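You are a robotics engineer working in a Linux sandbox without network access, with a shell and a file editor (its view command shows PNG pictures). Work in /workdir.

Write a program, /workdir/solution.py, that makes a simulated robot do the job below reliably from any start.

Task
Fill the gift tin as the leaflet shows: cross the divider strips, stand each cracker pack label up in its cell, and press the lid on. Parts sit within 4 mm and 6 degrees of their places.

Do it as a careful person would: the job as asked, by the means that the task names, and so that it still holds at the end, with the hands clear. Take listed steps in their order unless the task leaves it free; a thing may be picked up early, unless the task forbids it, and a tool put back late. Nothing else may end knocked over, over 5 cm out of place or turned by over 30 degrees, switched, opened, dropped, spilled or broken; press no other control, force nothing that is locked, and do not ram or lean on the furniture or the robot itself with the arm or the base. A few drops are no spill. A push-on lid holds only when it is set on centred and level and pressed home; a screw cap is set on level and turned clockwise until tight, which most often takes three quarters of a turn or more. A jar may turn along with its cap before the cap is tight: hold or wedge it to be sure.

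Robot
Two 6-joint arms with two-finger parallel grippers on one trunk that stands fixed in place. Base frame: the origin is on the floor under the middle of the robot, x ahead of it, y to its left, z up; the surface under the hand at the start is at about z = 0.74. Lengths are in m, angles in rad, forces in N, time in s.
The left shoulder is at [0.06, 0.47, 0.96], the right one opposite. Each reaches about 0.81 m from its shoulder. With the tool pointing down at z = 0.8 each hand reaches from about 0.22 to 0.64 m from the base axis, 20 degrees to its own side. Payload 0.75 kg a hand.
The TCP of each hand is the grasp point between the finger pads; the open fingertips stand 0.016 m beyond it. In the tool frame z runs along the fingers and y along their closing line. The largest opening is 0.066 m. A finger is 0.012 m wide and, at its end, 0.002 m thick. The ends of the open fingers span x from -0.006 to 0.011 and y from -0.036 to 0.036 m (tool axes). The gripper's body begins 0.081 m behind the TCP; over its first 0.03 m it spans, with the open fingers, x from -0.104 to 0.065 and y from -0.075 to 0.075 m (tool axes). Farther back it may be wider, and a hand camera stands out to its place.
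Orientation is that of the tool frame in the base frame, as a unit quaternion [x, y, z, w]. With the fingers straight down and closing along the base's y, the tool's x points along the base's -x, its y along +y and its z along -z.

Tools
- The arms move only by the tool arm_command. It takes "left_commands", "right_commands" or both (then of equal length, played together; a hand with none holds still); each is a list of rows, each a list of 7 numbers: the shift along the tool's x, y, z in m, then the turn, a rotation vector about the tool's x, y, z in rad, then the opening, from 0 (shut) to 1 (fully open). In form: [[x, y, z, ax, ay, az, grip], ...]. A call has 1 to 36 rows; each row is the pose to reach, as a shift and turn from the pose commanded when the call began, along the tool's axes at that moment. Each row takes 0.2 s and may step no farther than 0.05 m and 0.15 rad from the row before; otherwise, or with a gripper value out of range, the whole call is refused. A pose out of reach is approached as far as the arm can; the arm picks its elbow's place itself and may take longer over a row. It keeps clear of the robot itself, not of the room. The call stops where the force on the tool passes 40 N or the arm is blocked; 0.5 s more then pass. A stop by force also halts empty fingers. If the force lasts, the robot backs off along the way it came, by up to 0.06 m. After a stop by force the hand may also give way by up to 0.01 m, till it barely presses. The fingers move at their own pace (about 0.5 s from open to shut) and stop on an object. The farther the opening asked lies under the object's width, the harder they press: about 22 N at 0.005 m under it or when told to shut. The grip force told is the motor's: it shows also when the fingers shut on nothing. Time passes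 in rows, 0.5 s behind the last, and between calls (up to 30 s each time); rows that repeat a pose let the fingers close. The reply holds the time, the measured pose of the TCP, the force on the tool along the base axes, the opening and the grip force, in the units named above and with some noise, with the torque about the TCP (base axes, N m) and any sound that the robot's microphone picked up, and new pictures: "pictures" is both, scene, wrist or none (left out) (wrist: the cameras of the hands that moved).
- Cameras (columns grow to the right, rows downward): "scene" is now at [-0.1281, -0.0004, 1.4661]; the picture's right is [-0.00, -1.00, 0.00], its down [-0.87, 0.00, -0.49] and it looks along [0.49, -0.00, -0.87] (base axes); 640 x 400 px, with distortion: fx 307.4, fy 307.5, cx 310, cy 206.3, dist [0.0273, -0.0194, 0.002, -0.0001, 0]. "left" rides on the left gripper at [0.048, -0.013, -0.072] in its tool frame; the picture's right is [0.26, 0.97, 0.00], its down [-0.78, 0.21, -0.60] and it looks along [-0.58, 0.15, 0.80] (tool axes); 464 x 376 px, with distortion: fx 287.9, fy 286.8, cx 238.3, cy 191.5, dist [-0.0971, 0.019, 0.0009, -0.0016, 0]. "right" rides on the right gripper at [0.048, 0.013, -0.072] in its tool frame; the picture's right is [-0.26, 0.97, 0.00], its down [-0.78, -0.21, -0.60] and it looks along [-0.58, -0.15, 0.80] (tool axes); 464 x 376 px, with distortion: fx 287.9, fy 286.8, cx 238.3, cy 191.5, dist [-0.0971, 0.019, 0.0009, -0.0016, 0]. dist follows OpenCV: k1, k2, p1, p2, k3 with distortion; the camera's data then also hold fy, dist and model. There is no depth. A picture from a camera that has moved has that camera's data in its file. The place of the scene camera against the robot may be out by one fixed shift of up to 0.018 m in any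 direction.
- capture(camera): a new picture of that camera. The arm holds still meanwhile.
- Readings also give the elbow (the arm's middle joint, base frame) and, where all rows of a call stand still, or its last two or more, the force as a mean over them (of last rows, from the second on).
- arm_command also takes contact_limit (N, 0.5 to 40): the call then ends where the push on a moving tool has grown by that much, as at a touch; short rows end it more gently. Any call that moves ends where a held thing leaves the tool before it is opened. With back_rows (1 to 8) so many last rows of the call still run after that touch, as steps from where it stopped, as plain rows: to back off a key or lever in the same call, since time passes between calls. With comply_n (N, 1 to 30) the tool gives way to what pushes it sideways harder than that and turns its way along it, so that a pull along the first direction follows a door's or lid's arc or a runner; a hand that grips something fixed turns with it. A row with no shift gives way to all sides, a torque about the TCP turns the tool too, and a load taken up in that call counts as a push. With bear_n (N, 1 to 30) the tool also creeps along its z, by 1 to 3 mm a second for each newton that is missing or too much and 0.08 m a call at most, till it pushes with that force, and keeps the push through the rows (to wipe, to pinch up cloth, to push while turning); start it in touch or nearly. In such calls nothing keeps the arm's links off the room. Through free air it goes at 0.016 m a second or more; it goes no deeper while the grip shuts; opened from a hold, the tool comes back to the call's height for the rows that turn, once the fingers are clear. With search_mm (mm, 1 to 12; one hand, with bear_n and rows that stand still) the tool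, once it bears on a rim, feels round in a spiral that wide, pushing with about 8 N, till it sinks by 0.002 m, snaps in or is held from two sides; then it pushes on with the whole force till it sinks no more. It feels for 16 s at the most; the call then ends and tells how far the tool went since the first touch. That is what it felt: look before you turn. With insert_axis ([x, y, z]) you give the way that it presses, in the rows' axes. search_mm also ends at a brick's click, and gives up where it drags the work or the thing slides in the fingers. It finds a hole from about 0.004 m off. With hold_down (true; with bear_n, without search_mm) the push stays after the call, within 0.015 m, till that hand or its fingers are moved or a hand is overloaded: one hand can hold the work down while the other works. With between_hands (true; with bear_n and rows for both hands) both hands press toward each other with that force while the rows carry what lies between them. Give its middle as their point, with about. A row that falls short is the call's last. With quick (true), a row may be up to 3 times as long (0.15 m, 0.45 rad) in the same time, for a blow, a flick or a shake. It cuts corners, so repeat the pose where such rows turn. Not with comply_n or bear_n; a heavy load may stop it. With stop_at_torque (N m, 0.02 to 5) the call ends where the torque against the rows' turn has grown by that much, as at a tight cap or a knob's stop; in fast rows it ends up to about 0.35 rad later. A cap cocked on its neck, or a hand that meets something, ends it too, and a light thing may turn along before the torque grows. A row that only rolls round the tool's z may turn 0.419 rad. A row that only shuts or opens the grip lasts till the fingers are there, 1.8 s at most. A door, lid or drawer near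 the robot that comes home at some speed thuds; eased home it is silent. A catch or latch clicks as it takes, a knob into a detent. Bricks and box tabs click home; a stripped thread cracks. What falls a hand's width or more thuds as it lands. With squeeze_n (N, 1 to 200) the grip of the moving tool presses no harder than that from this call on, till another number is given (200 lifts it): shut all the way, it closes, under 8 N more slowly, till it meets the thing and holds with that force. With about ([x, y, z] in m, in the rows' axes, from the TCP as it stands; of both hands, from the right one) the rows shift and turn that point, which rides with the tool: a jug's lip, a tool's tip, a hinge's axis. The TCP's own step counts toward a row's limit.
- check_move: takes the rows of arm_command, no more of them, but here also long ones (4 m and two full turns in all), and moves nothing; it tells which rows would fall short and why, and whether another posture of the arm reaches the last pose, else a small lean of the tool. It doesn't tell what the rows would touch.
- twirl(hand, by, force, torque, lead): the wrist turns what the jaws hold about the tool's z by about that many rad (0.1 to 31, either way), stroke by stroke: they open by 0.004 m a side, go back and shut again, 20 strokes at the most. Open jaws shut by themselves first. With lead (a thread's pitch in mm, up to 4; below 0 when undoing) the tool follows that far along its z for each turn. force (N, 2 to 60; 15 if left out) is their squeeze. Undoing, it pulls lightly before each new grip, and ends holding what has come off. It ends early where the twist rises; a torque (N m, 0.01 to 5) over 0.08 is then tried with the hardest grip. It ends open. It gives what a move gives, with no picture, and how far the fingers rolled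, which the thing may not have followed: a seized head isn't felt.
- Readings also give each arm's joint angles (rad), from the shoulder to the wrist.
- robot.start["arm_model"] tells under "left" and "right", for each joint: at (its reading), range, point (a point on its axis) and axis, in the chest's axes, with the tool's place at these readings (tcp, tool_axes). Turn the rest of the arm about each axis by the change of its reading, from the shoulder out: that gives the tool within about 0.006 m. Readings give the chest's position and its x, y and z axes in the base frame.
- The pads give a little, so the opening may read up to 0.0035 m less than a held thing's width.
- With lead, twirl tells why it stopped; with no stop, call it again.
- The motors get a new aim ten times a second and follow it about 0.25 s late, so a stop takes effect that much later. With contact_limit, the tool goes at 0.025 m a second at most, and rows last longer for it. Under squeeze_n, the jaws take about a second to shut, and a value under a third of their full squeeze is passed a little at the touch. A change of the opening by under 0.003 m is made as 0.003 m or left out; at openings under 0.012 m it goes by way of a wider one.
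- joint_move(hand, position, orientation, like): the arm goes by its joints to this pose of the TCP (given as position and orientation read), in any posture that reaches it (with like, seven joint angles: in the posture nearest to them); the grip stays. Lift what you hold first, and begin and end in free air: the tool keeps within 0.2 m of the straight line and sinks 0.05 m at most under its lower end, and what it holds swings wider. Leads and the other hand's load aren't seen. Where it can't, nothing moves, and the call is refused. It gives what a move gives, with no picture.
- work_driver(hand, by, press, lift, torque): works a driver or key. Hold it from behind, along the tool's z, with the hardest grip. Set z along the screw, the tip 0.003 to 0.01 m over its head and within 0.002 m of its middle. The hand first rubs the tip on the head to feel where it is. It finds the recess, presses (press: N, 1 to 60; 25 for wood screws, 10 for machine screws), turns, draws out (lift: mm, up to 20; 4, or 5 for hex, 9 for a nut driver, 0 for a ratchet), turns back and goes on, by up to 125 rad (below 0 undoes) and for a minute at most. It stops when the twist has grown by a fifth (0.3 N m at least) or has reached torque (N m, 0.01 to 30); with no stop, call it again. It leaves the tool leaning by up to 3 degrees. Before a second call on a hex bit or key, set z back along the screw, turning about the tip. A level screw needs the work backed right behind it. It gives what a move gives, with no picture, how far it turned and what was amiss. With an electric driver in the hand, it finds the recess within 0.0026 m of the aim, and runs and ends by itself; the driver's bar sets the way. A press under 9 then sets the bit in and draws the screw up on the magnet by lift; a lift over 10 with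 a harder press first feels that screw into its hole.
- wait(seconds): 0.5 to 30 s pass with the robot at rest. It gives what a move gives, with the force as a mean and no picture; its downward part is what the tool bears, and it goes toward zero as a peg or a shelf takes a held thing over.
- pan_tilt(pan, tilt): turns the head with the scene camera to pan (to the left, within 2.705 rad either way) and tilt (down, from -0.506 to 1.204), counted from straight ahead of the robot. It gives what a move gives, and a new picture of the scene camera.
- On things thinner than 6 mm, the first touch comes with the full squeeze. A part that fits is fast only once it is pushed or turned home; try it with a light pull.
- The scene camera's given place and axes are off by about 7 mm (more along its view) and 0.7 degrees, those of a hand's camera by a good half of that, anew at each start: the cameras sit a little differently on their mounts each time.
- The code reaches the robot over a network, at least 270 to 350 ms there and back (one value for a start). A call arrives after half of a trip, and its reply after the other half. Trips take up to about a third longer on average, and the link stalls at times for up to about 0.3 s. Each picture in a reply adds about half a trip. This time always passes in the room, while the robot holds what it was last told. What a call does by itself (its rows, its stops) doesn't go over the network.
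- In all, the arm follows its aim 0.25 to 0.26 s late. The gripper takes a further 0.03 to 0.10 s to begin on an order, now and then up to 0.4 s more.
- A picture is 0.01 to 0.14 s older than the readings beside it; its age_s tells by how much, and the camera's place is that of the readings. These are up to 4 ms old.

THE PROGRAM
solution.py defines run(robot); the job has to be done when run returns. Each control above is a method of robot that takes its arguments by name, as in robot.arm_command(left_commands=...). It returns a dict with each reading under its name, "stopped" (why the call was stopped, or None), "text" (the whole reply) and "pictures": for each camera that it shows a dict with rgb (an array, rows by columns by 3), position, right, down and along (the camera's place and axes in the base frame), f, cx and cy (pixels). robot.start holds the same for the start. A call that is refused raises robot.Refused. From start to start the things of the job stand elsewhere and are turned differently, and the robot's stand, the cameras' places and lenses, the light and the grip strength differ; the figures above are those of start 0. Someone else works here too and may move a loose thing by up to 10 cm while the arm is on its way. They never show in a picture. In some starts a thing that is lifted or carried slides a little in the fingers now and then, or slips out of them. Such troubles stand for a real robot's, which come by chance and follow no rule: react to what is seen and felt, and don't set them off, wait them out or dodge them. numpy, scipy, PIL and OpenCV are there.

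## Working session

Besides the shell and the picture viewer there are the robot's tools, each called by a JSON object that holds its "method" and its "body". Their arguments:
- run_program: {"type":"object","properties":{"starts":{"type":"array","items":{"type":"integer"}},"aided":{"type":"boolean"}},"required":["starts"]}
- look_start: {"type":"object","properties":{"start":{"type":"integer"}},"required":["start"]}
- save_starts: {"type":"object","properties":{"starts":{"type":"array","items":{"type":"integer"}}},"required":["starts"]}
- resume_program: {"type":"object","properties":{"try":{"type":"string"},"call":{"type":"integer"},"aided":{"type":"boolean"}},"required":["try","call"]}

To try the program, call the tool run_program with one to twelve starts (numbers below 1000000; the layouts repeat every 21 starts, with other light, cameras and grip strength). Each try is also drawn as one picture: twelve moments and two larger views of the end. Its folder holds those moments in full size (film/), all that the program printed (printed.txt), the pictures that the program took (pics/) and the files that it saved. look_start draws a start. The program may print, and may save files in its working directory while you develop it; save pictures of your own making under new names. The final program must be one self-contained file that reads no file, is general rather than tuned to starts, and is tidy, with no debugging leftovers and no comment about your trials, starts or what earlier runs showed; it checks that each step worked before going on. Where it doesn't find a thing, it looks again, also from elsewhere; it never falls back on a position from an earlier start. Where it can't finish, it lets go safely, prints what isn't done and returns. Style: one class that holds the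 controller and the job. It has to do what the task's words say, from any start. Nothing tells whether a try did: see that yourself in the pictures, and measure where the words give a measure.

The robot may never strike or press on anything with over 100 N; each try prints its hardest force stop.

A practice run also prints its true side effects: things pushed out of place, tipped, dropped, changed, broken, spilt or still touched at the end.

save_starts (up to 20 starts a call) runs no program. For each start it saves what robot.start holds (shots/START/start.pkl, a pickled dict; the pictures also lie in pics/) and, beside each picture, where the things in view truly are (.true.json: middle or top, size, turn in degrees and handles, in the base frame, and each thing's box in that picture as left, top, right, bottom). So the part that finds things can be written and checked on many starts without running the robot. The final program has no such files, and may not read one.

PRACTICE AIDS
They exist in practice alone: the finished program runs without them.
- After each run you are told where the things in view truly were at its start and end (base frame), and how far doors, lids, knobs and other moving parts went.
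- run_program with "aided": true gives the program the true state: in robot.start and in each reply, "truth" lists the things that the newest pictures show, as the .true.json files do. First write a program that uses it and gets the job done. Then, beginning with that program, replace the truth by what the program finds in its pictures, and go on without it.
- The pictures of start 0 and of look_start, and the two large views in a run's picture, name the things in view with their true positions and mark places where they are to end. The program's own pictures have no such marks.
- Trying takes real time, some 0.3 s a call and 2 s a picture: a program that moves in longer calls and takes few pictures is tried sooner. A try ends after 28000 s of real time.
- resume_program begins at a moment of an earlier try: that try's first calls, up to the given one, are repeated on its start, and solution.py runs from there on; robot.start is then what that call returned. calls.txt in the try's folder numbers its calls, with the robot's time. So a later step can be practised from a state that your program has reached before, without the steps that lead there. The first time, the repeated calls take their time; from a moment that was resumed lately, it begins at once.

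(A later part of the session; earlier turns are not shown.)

```bash
cd /workdir; cat src/a_geometry.py src/b_vision.py src/c_models.py
```

```text
"""Fills the gift tin: crossed divider strips, nine cracker packs, then the lid."""
from functools import cache
from itertools import islice, permutations, product
from types import SimpleNamespace as Record

import cv2
import numpy as np
from numpy.linalg import inv, norm
from scipy.ndimage import gaussian_filter1d
from scipy.optimize import least_squares
from scipy.spatial.transform import Rotation

# The robot. Lengths are in m, angles in rad.
HANDS = ("left", "right")
SIDE = {"left": -1, "right": 1}
SHOULDER = {"left": np.array([0.06, 0.47, 0.96]), "right": np.array([0.06, -0.47, 0.96])}
UPPER_ARM, FOREARM, HAND, ELBOW_BEND = 0.30594, 0.3, 0.2, 0.1974
LOWEST = np.array([-2.95, -1.7, 0.42, -2.95, -1.79, -2.95])
HIGHEST = np.array([2.95, 1.19, 3.0, 2.95, 2.16, 2.95])
STIFFNESS = np.array([80, 240, 240, 20, 70, 20])
WIDEST = 0.066
X, Y, Z = np.eye(3)


def unit(v):
    return np.asarray(v, float) / norm(v)


def turn(axis, angle=1.0):
    return cv2.Rodrigues(np.asarray(axis, float) * angle)[0]


def frame(rotation=np.eye(3), position=(0, 0, 0)):
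    pose = np.eye(4)
    pose[:3, :3], pose[:3, 3] = rotation, position
    return pose


def shift(offset):
    return frame(position=offset)


def twist(vector):
    return frame(turn(vector[3:]), vector[:3])


def untwist(pose):
    return np.r_[pose[:3, 3], Rotation.from_matrix(pose[:3, :3]).as_rotvec()]


def carry(pose, points):
    return np.asarray(points) @ pose[:3, :3].T + pose[:3, 3]


def adjoint(pose):
    """Carries a small twist from the frame `pose` into the frame that it is given in."""
    rotation = pose[:3, :3]
    return np.block([[rotation, np.cross(pose[:3, 3], rotation.T).T], [np.zeros((3, 3)), rotation]])


def scatter(position, angle):
    """The covariance of a pose with these standard deviations."""
    return np.diag(np.r_[np.broadcast_to(position, 3), np.broadcast_to(angle, 3)] ** 2)


def upright(position, yaw):
    return frame(turn(Z, yaw), position)


def yaw_of(pose):
    return np.arctan2(pose[1, 0], pose[0, 0])


def axes(along, closing):
    """The tool's axes with the fingers pointing `along` and closing as near to `closing` as they can."""
    z = unit(along)
    y = unit(closing - z * (z @ closing))
    return np.column_stack([np.cross(y, z), y, z])


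def wrap(angle, period=2 * np.pi):
    return (angle + period / 2) % period - period / 2


def eased(rows):
    """Shares of a way, for about so many even rows, that start and end gently."""
    steps = np.minimum(1, 0.3 * 1.7 ** np.minimum(np.arange(int(rows) + 4), np.arange(int(rows) + 4)[::-1]).clip(0, 5))
    return np.cumsum(steps) / steps.sum()


def links(hand, q):
    """The pose of the tool at joint angles q, with each joint's axis and a point on it."""
    s, shoulder = SIDE[hand], SHOULDER[hand]
    waist = turn(Z, s * q[0])
    elbow = shoulder + UPPER_ARM * waist @ turn(Y, q[1] + ELBOW_BEND)[:, 2]
    forearm = waist @ turn(Y, q[1] + q[2])
    wrist = elbow + FOREARM * forearm[:, 2]
    rolled = forearm @ turn(Z, s * q[3])
    tool = rolled @ turn(Y, q[4]) @ turn(Z, s * q[5])
    joint_axes = [s * Z, waist[:, 1], waist[:, 1], s * forearm[:, 2], rolled[:, 1], s * tool[:, 2]]
    pivots = [shoulder, shoulder, elbow, wrist, wrist, wrist]
    return frame(tool, wrist + HAND * tool[:, 2]), np.array(joint_axes), np.array(pivots)


def jacobian(hand, q):
    pose, joint_axes, pivots = links(hand, q)
    return np.hstack([np.cross(joint_axes, pose[:3, 3] - pivots), joint_axes]).T


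def weight_torques(hand, q):
    """What the arm's own weight loads each joint with, in N m."""
    pose, joint_axes, pivots = links(hand, q)
    masses = [(0.8, (pivots[1] + pivots[2]) / 2, 2), (0.73, (pivots[2] + pivots[3]) / 2, 3),
              (0.85, pivots[3] + 0.09 * pose[:3, 2], 6)]
    torques = np.zeros(6)
    for mass, centre, joints in masses:
        torques[:joints] += (np.cross(centre - pivots, -9.81 * mass * Z) * joint_axes).sum(1)[:joints]
    return torques


def joints_for(hand, pose, near=None):
    """Joint angles that put the tool at `pose`, with the wrist bent as at `near`; None if out of reach."""
    s = SIDE[hand]
    wrist = pose[:3, 3] - HAND * pose[:3, 2] - SHOULDER[hand]
    span = norm(wrist)
    if not 0.15 < span < UPPER_ARM + FOREARM:
        return None
    heading = np.arctan2(wrist[1], wrist[0])
    bend = np.pi - np.arccos((UPPER_ARM ** 2 + FOREARM ** 2 - span ** 2) / (2 * UPPER_ARM * FOREARM))
    raised = np.arctan2(norm(wrist[:2]), wrist[2]) - np.arccos(
        (UPPER_ARM ** 2 + span ** 2 - FOREARM ** 2) / (2 * UPPER_ARM * span))
    rest = (turn(Z, heading) @ turn(Y, raised + bend)).T @ pose[:3, :3]
    roll, pitch = np.arctan2(rest[1, 2], rest[0, 2]), np.arccos(np.clip(rest[2, 2], -1, 1))
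    if abs(wrap(roll - (0 if near is None else s * near[3]))) > np.pi / 2:
        roll, pitch = wrap(roll + np.pi), -pitch
    rest = (turn(Z, roll) @ turn(Y, pitch)).T @ rest
    return np.array([s * heading, raised - ELBOW_BEND, bend + ELBOW_BEND, s * roll, pitch,
                     s * np.arctan2(rest[1, 0], rest[0, 0])])


def within_limits(q, margin=0.0):
    return q is not None and bool(np.all((q >= LOWEST + margin) & (q <= HIGHEST - margin)))


def camera_mount(hand):
    """Where the hand's camera is built to sit, in the tool frame."""
    s = SIDE[hand]
    along = unit([-0.576, -0.153 * s, 0.803])
    down = unit(np.cross(along, [-0.2566 * s, 0.9665, 0]))
    return frame(np.column_stack([np.cross(down, along), down, along]), [0.0483, 0.0129 * s, -0.0724])


def hand_parts(opening):
    """Points on the outside of the fingers, the rail, the camera, the motor and the wrist, in the tool frame."""
    fingers = []
    for back in (0, 0.003, 0.006, 0.009, 0.012, 0.016, 0.02, 0.025, 0.031, 0.038, 0.046, 0.055, 0.065):
        near, far = 0.008 + 0.24 * back, -0.003 - 0.34 * back
        fingers += [[x, side * (opening / 2 + y), 0.016 - back] for x in (far, (far + near) / 2, near)
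                    for y in (0, 0.0025 + 0.41 * back) for side in (1, -1)]
    blocks = [((-0.03, 0, 0.03), np.linspace(-0.075, 0.075, 7), (-0.075, -0.105)),
              ((0.045, 0.066), (-0.03, 0, 0.03), (-0.066, -0.095)),
              ((-0.06, -0.082, -0.104), (-0.022, 0.022), (-0.083, -0.13)),
              ((-0.04, 0, 0.04), (-0.04, 0, 0.04), (-0.14, -0.18, -0.22))]
    return [np.array(fingers)] + [np.array(list(product(*block))) for block in blocks]


@cache
def hand_points(opening):
    return np.vstack(hand_parts(opening))


def pinch(pose, lean):
    """The tool's pose that pinches the origin of `pose` from above, across its y, the fingers leaning toward its x."""
    return pose @ frame(turn(Y, -lean) @ axes(-Z, Y)) @ shift([-0.0025, 0, -0.011])


def raised(pose, height):
    return shift(height * Z) @ pose


def hover(pose):
    """Where the tool waits and looks before it goes down to `pose`."""
    return shift(0.045 * Z - 0.04 * pose[:3, 2]) @ pose


def between(start, end, shares):
    """Poses on the straight line from `start` to `end`."""
    change = untwist(inv(start) @ end)
    return [start @ twist(change * share) for share in shares]


def strain(joints):
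    """How awkward these joint angles are: near a limit, or with the wrist nearly straight."""
    q = np.atleast_2d(joints)
    room = np.minimum(q - LOWEST, HIGHEST - q).min()
    return 2 * max(0, 0.2 - room) + 2 * max(0, 0.4 - np.abs(q[:, 4]).min())


def cost_of(plan):
    return plan.cost


def require(condition, setback):
    if not condition:
        raise RuntimeError(setback)


def view_of(picture):
    stated = np.column_stack([picture["right"], picture["down"], picture["along"]])
    return Record(rgb=picture["rgb"].astype(np.float32), dist=np.array(picture["dist"], float),
                  focal=np.array([picture["f"], picture["fy"]]), centre=np.array([picture["cx"], picture["cy"]]),
                  stated=frame(Rotation.from_matrix(stated).as_matrix(), picture["position"]), hidden=[])


def project(view, points):
    """The pixels of points given in the camera's frame."""
    depth = np.maximum(points[..., 2], 1e-3)
    x, y = points[..., 0] / depth, points[..., 1] / depth
    k1, k2, p1, p2, k3 = view.dist
    r = np.minimum(x * x + y * y, 2.0)
    gain = 1 + r * (k1 + r * (k2 + r * k3))
    return np.stack([x * gain + 2 * p1 * x * y + p2 * (r + 2 * x * x),
                     y * gain + 2 * p2 * x * y + p1 * (r + 2 * y * y)], -1) * view.focal + view.centre


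def rays(view, pixels):
    target = np.asarray(pixels, float)
    found = np.concatenate([(target - view.centre) / view.focal, np.ones_like(target[..., :1])], -1)
    for _ in range(6):
        found[..., :2] += (target - project(view, found)) / view.focal
    return found


def sample(image, pixels):
    grid = np.asarray(pixels, np.float32)
    flat = grid.reshape(-1, grid.shape[-2], 2)
    found = cv2.remap(image, flat, None, cv2.INTER_LINEAR, borderMode=cv2.BORDER_REPLICATE)
    return found.reshape(grid.shape[:-1] + image.shape[2:])


def in_sight(view, points, margin=4):
    """Which points (camera frame) lie in the picture and are not hidden."""
    pixels = project(view, points)
    size = np.array(view.rgb.shape[1::-1])
    seen = np.all((pixels > margin) & (pixels < size - 1 - margin), -1) & (points[..., 2] > 0.01)
    directions = points / norm(points, axis=-1, keepdims=True)
    for wedge in view.hidden:
        seen &= ~np.all(directions @ wedge.T > -margin / view.focal[0], -1)
    return seen


def shadow(points):
    """The planes through the camera that bound what these points (camera frame) hide."""
    flat = points[:, :2] / np.maximum(points[:, 2:], 0.01)
    corners = cv2.convexHull(flat.astype(np.float32))[:, 0]
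    corners = np.column_stack([corners, np.ones(len(corners))])
    planes = np.cross(corners, np.roll(corners, 1, 0))
    return planes / norm(planes, axis=1, keepdims=True) * np.sign(planes @ corners.mean(0))[:, None]


def edge(start, end, toward, contrast, line=False, spacing=0.007):
    """Points of a straight edge: a step up in `contrast` on the `toward` side, or a thin line that stands out in it."""
    start, end = np.asarray(start, float), np.asarray(end, float)
    count = max(2, int(round(norm(end - start) / spacing)))
    points = start + np.outer((np.arange(count) + 0.5) / count, end - start)
    return np.hstack([points, np.tile(np.r_[unit(end - start), unit(toward), contrast, line], (count, 1))])


def ring(radius, contrast, count):
    """Points of a level circle with a step up in `contrast` on its outside."""
    out = np.array([turn(Z, angle) @ X for angle in np.arange(count) * 2 * np.pi / count])
    return np.hstack([radius * out, np.cross(Z, out), out, np.tile(np.r_[contrast, 0], (count, 1))])


def moved(pose, edges):
    found = edges.copy()
    found[:, :9] = (edges[:, :9].reshape(-1, 3, 3) @ pose[:3, :3].T).reshape(-1, 9)
    found[:, :3] += pose[:3, 3]
    return found


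def profiles(view, pose, model, reach):
    """How well the picture answers each visible model point at half-pixel offsets across its edge."""
    edges = model(inv(pose)[:3, 3])
    edges = edges[in_sight(view, carry(pose, edges[:, :3]))]
    if len(edges) < 6:
        return None
    placed = moved(pose, edges)
    points = placed[:, :3]
    pixels = project(view, points)
    tangent = project(view, points + 1e-4 * placed[:, 3:6]) - pixels
    normal = tangent[:, ::-1] * [1, -1] / norm(tangent, axis=1, keepdims=True)
    normal *= np.where(((project(view, points + 1e-4 * placed[:, 6:9]) - pixels) * normal).sum(1) < 0, -1, 1)[:, None]
    offsets = np.arange(-reach - 4, reach + 4.1, 0.5)
    across = pixels[:, None] + offsets[None, :, None] * normal[:, None]
    shade = (sample(view.rgb, across) * edges[:, None, 9:12]).sum(2)
    step = 6 * gaussian_filter1d(shade, 2, order=1, mode="nearest")
    line = -24 * gaussian_filter1d(shade, 2.4, order=2, mode="nearest")
    line -= 0.5 * np.abs(np.roll(shade, 6, 1) - np.roll(shade, -6, 1))
    answer = np.where(edges[:, 12:] > 0, line, step)
    answer[~in_sight(view, rays(view, across[:, ::4]), 3).repeat(4, 1)[:, :len(offsets)]] = 0
    slopes = [((project(view, carry(pose @ twist(1e-5 * e), edges[:, :3])) - pixels) * normal).sum(1) / 1e-5
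              for e in np.eye(6)]
    sharp = np.where(edges[:, 12:] > 0, -24 * gaussian_filter1d(shade, 2.4, order=2, mode="nearest"), step)
    return Record(edges=edges, answer=answer[:, 8:-8], sharp=sharp[:, 8:-8], slopes=np.array(slopes).T, reach=reach)


def best_draws(found, spread, count=3):
    """Searches the whole spread for the pose changes that bring most model points onto answers."""
    random = np.random.default_rng(0)
    root = np.linalg.cholesky(spread + 1e-14 * np.eye(6))
    rows = np.arange(len(found.edges))
    merit = np.tanh(np.maximum(found.answer, 0) / 25).astype(np.float32)

    def scores(draws, width):
        table = np.pad(cv2.blur(cv2.dilate(merit, np.ones((1, width))), (width, 1)), ((0, 0), (1, 1)))
        table -= 0.7 * table.mean(1, keepdims=True)
        cells = np.rint(2 * (draws @ (found.slopes @ root).T + found.reach) + 1).astype(int)
        return table[rows, np.clip(cells, 0, table.shape[1] - 1)].sum(1) - 0.4 * (draws ** 2).sum(1)

    gains = found.slopes @ root
    jitter = np.linalg.cholesky(inv(gains.T @ gains / len(rows) + 40 * np.eye(6)))
    draws = random.normal(size=(12000, 6)) * 1.2
    seeds = []
    for draw in draws[np.argsort(-scores(draws, 11))[:400]]:
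        if len(seeds) < 24 and all(np.sqrt(np.mean((gains @ (draw - seed)) ** 2)) > 4 for seed in seeds):
            seeds.append(draw)
    seeds = np.array(seeds)
    for width, size in ((11, 1.5), (9, 1.2), (7, 1.0), (5, 0.7), (5, 0.5), (3, 0.3)):
        draws = seeds[:, None] + size * random.normal(size=(len(seeds), 120, 6)) @ jitter.T
        draws[:, 0] = seeds
        marks = scores(draws.reshape(-1, 6), width).reshape(len(seeds), -1)
        seeds = draws[np.arange(len(seeds)), marks.argmax(1)]
    chosen = []
    for seed in seeds[np.argsort(-marks.max(1))]:
        if all(np.sqrt(np.mean((gains @ (seed - other)) ** 2)) > 2 for other in chosen):
            chosen.append(seed)
    return [root @ seed for seed in chosen[:count]]


def snap(view, pose, model, guess, spread, reaches=(8, 5, 3, 2)):
    """Pulls the model from `pose` onto the nearest edges; `guess` and `spread` are what was known before."""
    prior = inv(spread + 1e-14 * np.eye(6))
    for reach in reaches:
        found = profiles(view, pose, model, reach)
        if found is None:
            return None
        rows, nearness = np.arange(len(found.edges)), np.exp(-np.linspace(-1, 1, found.answer.shape[1]) ** 2)
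        peak = np.clip((found.answer * nearness).argmax(1), 2, found.answer.shape[1] - 3)
        peak += np.array([found.sharp[rows, peak + k] for k in (-1, 0, 1)]).argmax(0) - 1
        before, top, after = (found.sharp[rows, peak + k] for k in (-1, 0, 1))
        clear = (found.answer[rows, peak] > 7) & (top >= np.maximum(before, after))
        gaps = (peak + 0.5 * (before - after) / np.minimum(before - 2 * top + after, -1e-6)) / 2 - reach
        change, away = np.zeros(6), untwist(inv(guess) @ pose)
        for width in np.geomspace(reach, max(0.35, reach / 8), 6):
            weights = clear / (1 + ((gaps - found.slopes @ change) / width) ** 2) ** 2
            information = found.slopes.T @ (found.slopes * weights[:, None]) / 0.5 ** 2
            change = np.linalg.solve(information + prior, found.slopes.T @ (weights * gaps) / 0.5 ** 2 - prior @ away)
        pose = pose @ twist(change)
    hits = clear & (np.abs(gaps - found.slopes @ change) < 1.0)
    away = untwist(inv(guess) @ pose)
    return Record(pose=pose, information=information, hits=hits, edges=found.edges, share=hits.mean(),
                  merit=hits.sum() - 0.3 * (~hits).sum() - 0.4 * away @ prior @ away,
                  misses=(gaps - found.slopes @ change))


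def fit_model(view, guess, model, spread):
    """The pose (camera frame) at which the model's edges lie best on the picture, searched around `guess`."""
    found = profiles(view, guess, model, 2)
    if found is None:
        return None
    reach = int(np.clip(3 * np.sqrt(((found.slopes @ spread) * found.slopes).sum(1).max()), 6, 70))
    starts = [guess @ twist(change) for change in best_draws(profiles(view, guess, model, reach), spread)]
    fits = [snap(view, start, model, guess, spread) for start in starts]
    return max(filter(None, fits), key=lambda fit: fit.merit, default=None)


# The things of the job.
TABLE = 0.74
TIN_OUTER, TIN_INNER, TIN_HEIGHT, TIN_FLOOR = 0.08875, 0.08675, 0.064, 0.004
LID_HALF, LID_HEIGHT, LID_BORDER, LID_SEATED, LID_ON_BLOCK = 0.093, 0.017, 0.078, 0.068, 0.063
QUARTERS = [frame(turn(Z, k * np.pi / 2)) for k in range(4)]
BRIGHT, WARM, PALE, GREENISH = np.array([[0.5, 0.4, 0.1], [0.7, 0.3, -0.6], [-0.3, 0, 1.1], [-1.3, 1.6, 0]])
FINGER = np.array([[15.28, 17.29, -20], [7.83, 2.46, 16], [6.5, 0, 16.5], [-2.17, 0, 16.5], [-18.38, 4.38, -30]]) / 1000
BEAD_MIDDLE, BEAD_RADIUS, SEAM, FOOT = np.array([0.08815, 0.0626]), 0.00143, (0.08545, 0.0048), (0.0885, 0.001)


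def finger_edges(opening):
    """The outline of both fingers as their own camera sees it, in the tool frame."""
    found = []
    for side in (1, -1):
        p = (FINGER + [0, opening / 2, 0]) * [1, side, 1]
        found += [edge(p[1] + 0.06 * (p[0] - p[1]), p[0], X, BRIGHT, spacing=0.002),
                  edge(p[2] - 0.002 * X, p[3] + 0.002 * X, Z, BRIGHT, spacing=0.001),
                  edge(p[3] + 0.06 * (p[4] - p[3]), p[4], -X, BRIGHT, spacing=0.0025)]
    return np.vstack(found)


def finger_wedges(mount, opening):
    """For each finger, the planes through the camera that bound it."""
    wedges = []
    for side in (1, -1):
        p = carry(inv(mount), (FINGER + [0, opening / 2, 0]) * [1, side, 1])
        planes = np.cross(p[:-1], p[1:])
        wedges.append(planes / norm(planes, axis=1, keepdims=True) * np.sign(planes @ p.mean(0))[:, None])
    return wedges


TIN_OUTLINE = np.array([quarter[:3, :3] @ [TIN_OUTER, y * TIN_OUTER, 0] for quarter in QUARTERS for y in np.linspace(-1, 1, 25)])


def lid_edges(eye):
    """The lid's edges that show from `eye`; its frame lies in the middle of its top."""
    found = []
    for quarter in QUARTERS:
        drop = -LID_HEIGHT if eye @ quarter[:3, 0] > LID_HALF else 0
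        found += [moved(quarter, edge([LID_BORDER, -0.076, 0], [LID_BORDER, 0.076, 0], X, WARM, True)),
                  moved(quarter, edge([LID_HALF, -0.084, drop], [LID_HALF, 0.084, drop], X, BRIGHT, spacing=0.014))]
    return np.vstack(found)


STRIP_HALF, STRIP_HEIGHT, RACK_PITCH, RACK_TOP = 0.086, 0.034, 0.034, 0.042


def rack_edges(eye, strips=range(4)):
    """The top edges of the strips that stand in the rack; its frame lies on the table, x along the strips."""
    found = []
    for k in strips:
        y = (1.5 - k) * RACK_PITCH
        found.append(edge([-0.08, y, RACK_TOP], [0.08, y, RACK_TOP], Y, BRIGHT, True))
        for end in (-1, 1):
            found.append(edge([end * STRIP_HALF, y, 0.016], [end * STRIP_HALF, y, 0.036], -end * X, np.array([1.2, -0.6, 0.3])))
    return np.vstack(found)


def strip_edges(eye):
    """The outline of a strip against a darker ground; its frame lies in the middle of its top edge."""
    side = 0.001 * np.sign(eye[1])
    found = [edge([-0.08, y, z], [0.08, y, z], toward, BRIGHT, spacing=0.005)
             for y, z, toward in ((-side, 0, -Z), (side, -STRIP_HEIGHT, Z))]
    found += [edge([end * STRIP_HALF, 0, -0.005], [end * STRIP_HALF, 0, -0.029], -end * X, BRIGHT, spacing=0.002)
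              for end in (-1, 1)]
    return np.vstack(found)


CELL = 0.0586
BETWEEN_STRIPS = ((-0.08, -0.038), (-0.021, 0.021), (0.038, 0.08))
SEATS = [QUARTERS[int(k < 2)] @ shift([0, (-1) ** k * CELL / 2, TIN_FLOOR + STRIP_HEIGHT]) for k in range(4)]
CELLS = {"shrimp": [(0, 0)], "seaweed": [(1, 0), (0, 1), (0, -1), (-1, 0)], "soy": [(1, 1), (1, -1), (-1, 1), (-1, -1)]}
PACK_RADIUS, PACK_HEIGHT, LABEL_RADIUS, PATCH_RADIUS = 0.0245, 0.054, 0.01015, 0.0199


def open_to_view(points, eye, seated, cells):
    """Which points in the tin show from `eye`, past its walls, its strips and the packs in these cells."""
    def at_height(height):
        return points + (eye - points) * np.maximum(height - points[:, 2:], 0) / (eye[2] - points[:, 2:])

    seen = np.abs(at_height(TIN_HEIGHT)[:, :2]).max(1) < TIN_INNER - 0.002
    for seat in SEATS[:seated]:
        low, high = (carry(inv(seat), at_height(height))[:, 1] for height in (0, seat[2, 3] + 0.002))
        seen &= (low * high > 0) & (np.minimum(abs(low), abs(high)) > 0.003)
    for cell, height in product(cells, np.linspace(0, TIN_FLOOR + PACK_HEIGHT, 5)):
        seen &= norm(at_height(height)[:, :2] - np.multiply(cell, CELL), axis=1) > PACK_RADIUS + 0.002
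    return seen


def tin_edges(eye, seated=0, cells=()):
    """The tin's edges that show from `eye`; its frame lies in the middle of its underside."""
    outer, inner, end, spacing = [], [], 0.082, np.clip(0.025 * norm(eye), 0.004, 0.007)
    for quarter in QUARTERS:
        def across(x, z, *kind, span=(-end, end)):
            return moved(quarter, edge([x, span[0], z], [x, span[1], z], *kind, spacing=spacing))

        beyond = eye @ quarter[:3, 0]
        if beyond < TIN_OUTER and norm(eye) > 0.45:
            outer.append(across(*BEAD_MIDDLE, X, -BRIGHT, True))
        else:
            inner_side = BEAD_MIDDLE - BEAD_RADIUS * unit([eye[2] - BEAD_MIDDLE[1], BEAD_MIDDLE[0] - beyond])
            outer.append(across(*inner_side, -X, WARM))
        if beyond > TIN_OUTER + 0.02:
            outer.append(across(*FOOT, X, GREENISH))
        inner += [across(*SEAM, X, -BRIGHT, True, span=span) for span in BETWEEN_STRIPS]
    inner = np.vstack(inner)
    return np.vstack([*outer, inner[open_to_view(inner[:, :3], eye, seated, cells)]])


def foot_edges(eye):
    """The foot of the tin's walls, which is all that shows of it under the lid."""
    foot = edge([FOOT[0], -0.082, FOOT[1]], [FOOT[0], 0.082, FOOT[1]], X, GREENISH, spacing=0.005)
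    return np.vstack([foot[:0]] + [moved(quarter, foot) for quarter in QUARTERS
                                   if eye @ quarter[:3, 0] > LID_HALF + 0.15 * eye[2]])


def seat_edges(eye, seat, cells=()):
    """The far top edge of the strip in this seat, in the tin's frame."""
    side = np.sign(carry(inv(SEATS[seat]), eye)[1])
    top = np.vstack([moved(SEATS[seat], edge([start, -0.001 * side, 0], [stop, -0.001 * side, 0], side * Y, PALE, spacing=0.004))
                     for start, stop in BETWEEN_STRIPS])
    return top[open_to_view(top[:, :3], eye, 0, cells)]


# Colours as multiples of the table's.
GREEN = np.array([140, 157, 140], np.float32)
FLAVOURS = {"shrimp": (1.51, 0.93, 1.08), "seaweed": (0.57, 0.82, 0.51), "soy": (0.93, 0.5, 0.33)}
HUES = {"shrimp": (340, 20), "seaweed": (120, 25), "soy": (20, 9), "cracker": (37, 9)}
PRINT, LABEL, CRACKER = (1.05, 0.88, 0.89), (1.56, 1.33, 1.37), (1.27, 0.95, 0.74)


def pack_edges(flavour):
    """The rings on a pack's top; its frame lies in their middle."""
    rings = np.vstack([ring(LABEL_RADIUS, unit(np.subtract(FLAVOURS[flavour], LABEL)), 24),
                       ring(PATCH_RADIUS, unit(np.subtract(CRACKER, FLAVOURS[flavour])), 48)])
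    return lambda eye: rings


def box_points(half_x, half_y, height):
    return np.array(list(product((-half_x, 0, half_x), (-half_y, 0, half_y), (0, -height))))


SHAPES = {"strip": box_points(STRIP_HALF, 0.001, STRIP_HEIGHT), "lid": box_points(LID_HALF, LID_HALF, LID_HEIGHT),
          "pack": np.vstack([ring(PACK_RADIUS, Z, 12)[:, :3] - depth * Z for depth in (0, PACK_HEIGHT)])}


def pack_hold(lean, short=0.0):
    """The tool's pose (frame of a pack's top) that takes the pack just under its top, so far short of its middle."""
    return pinch(shift([-short * np.sign(lean), 0, -PACK_GRIP_DEPTH]), lean)


# A pack on its side, in the frame of the top of a pack that would stand in its place.
LYING = frame(turn(Y, np.pi / 2), (PACK_RADIUS - PACK_HEIGHT) * Z) @ shift(PACK_HEIGHT / 2 * Z)


def stray_holds():
    """Costs, tool poses (frame of a pack's top) and resting poses for taking a pack by its ends or its sides."""
    for side in (1, -1):
        yield 2.5, pinch(frame(turn(X, side * np.pi / 2), -PACK_HEIGHT / 2 * Z), np.pi / 2), LYING
    for lean, depth, aside, side in product(np.arange(14) * 0.19, (0.02, 0.008, 0.003), (0, 0.005, -0.005), (1, -1)):
        point = [aside, 0, -depth if lean < np.pi / 2 else depth - PACK_HEIGHT]
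        hold, cost = pinch(upright(point, np.arccos(side)), side * lean), 40 * (0.02 - depth) + 80 * abs(aside)
        yield (cost + lean ** 2, hold, np.eye(4)) if lean < 1 else (cost + 2 + (lean - np.pi / 2) ** 2, hold, LYING)


def lid_hold(slant, flip, pitch):
    """The tool's pose (lid's frame) at the edge on its x: one finger on the top, the other's flat tip under the skirt."""
    along, up, inset = turn(Y, -pitch) @ -X, turn(Y, -pitch) @ Z, 0.0055 - 0.003 * abs(slant)
    gap = LID_HEIGHT / np.cos(pitch) + inset * np.tan(pitch)
    tips = upright([LID_HALF, 0, -LID_HEIGHT], slant) @ frame(axes(along, flip * up), up * gap / 2 + inset * along)
    return tips @ shift([-0.0025, 0, -0.016])


def lid_hooked(quarter, slope, overshoot=0.0, height=0.0):
    """The lid's pose (tin's frame) with the side at `quarter` lifted and the far side down over the rim."""
    hinge = shift([-TIN_OUTER - overshoot, 0, TIN_HEIGHT + 0.0018 + height])
    return QUARTERS[quarter] @ hinge @ frame(turn(Y, -slope)) @ shift([TIN_OUTER, 0, 0])
```

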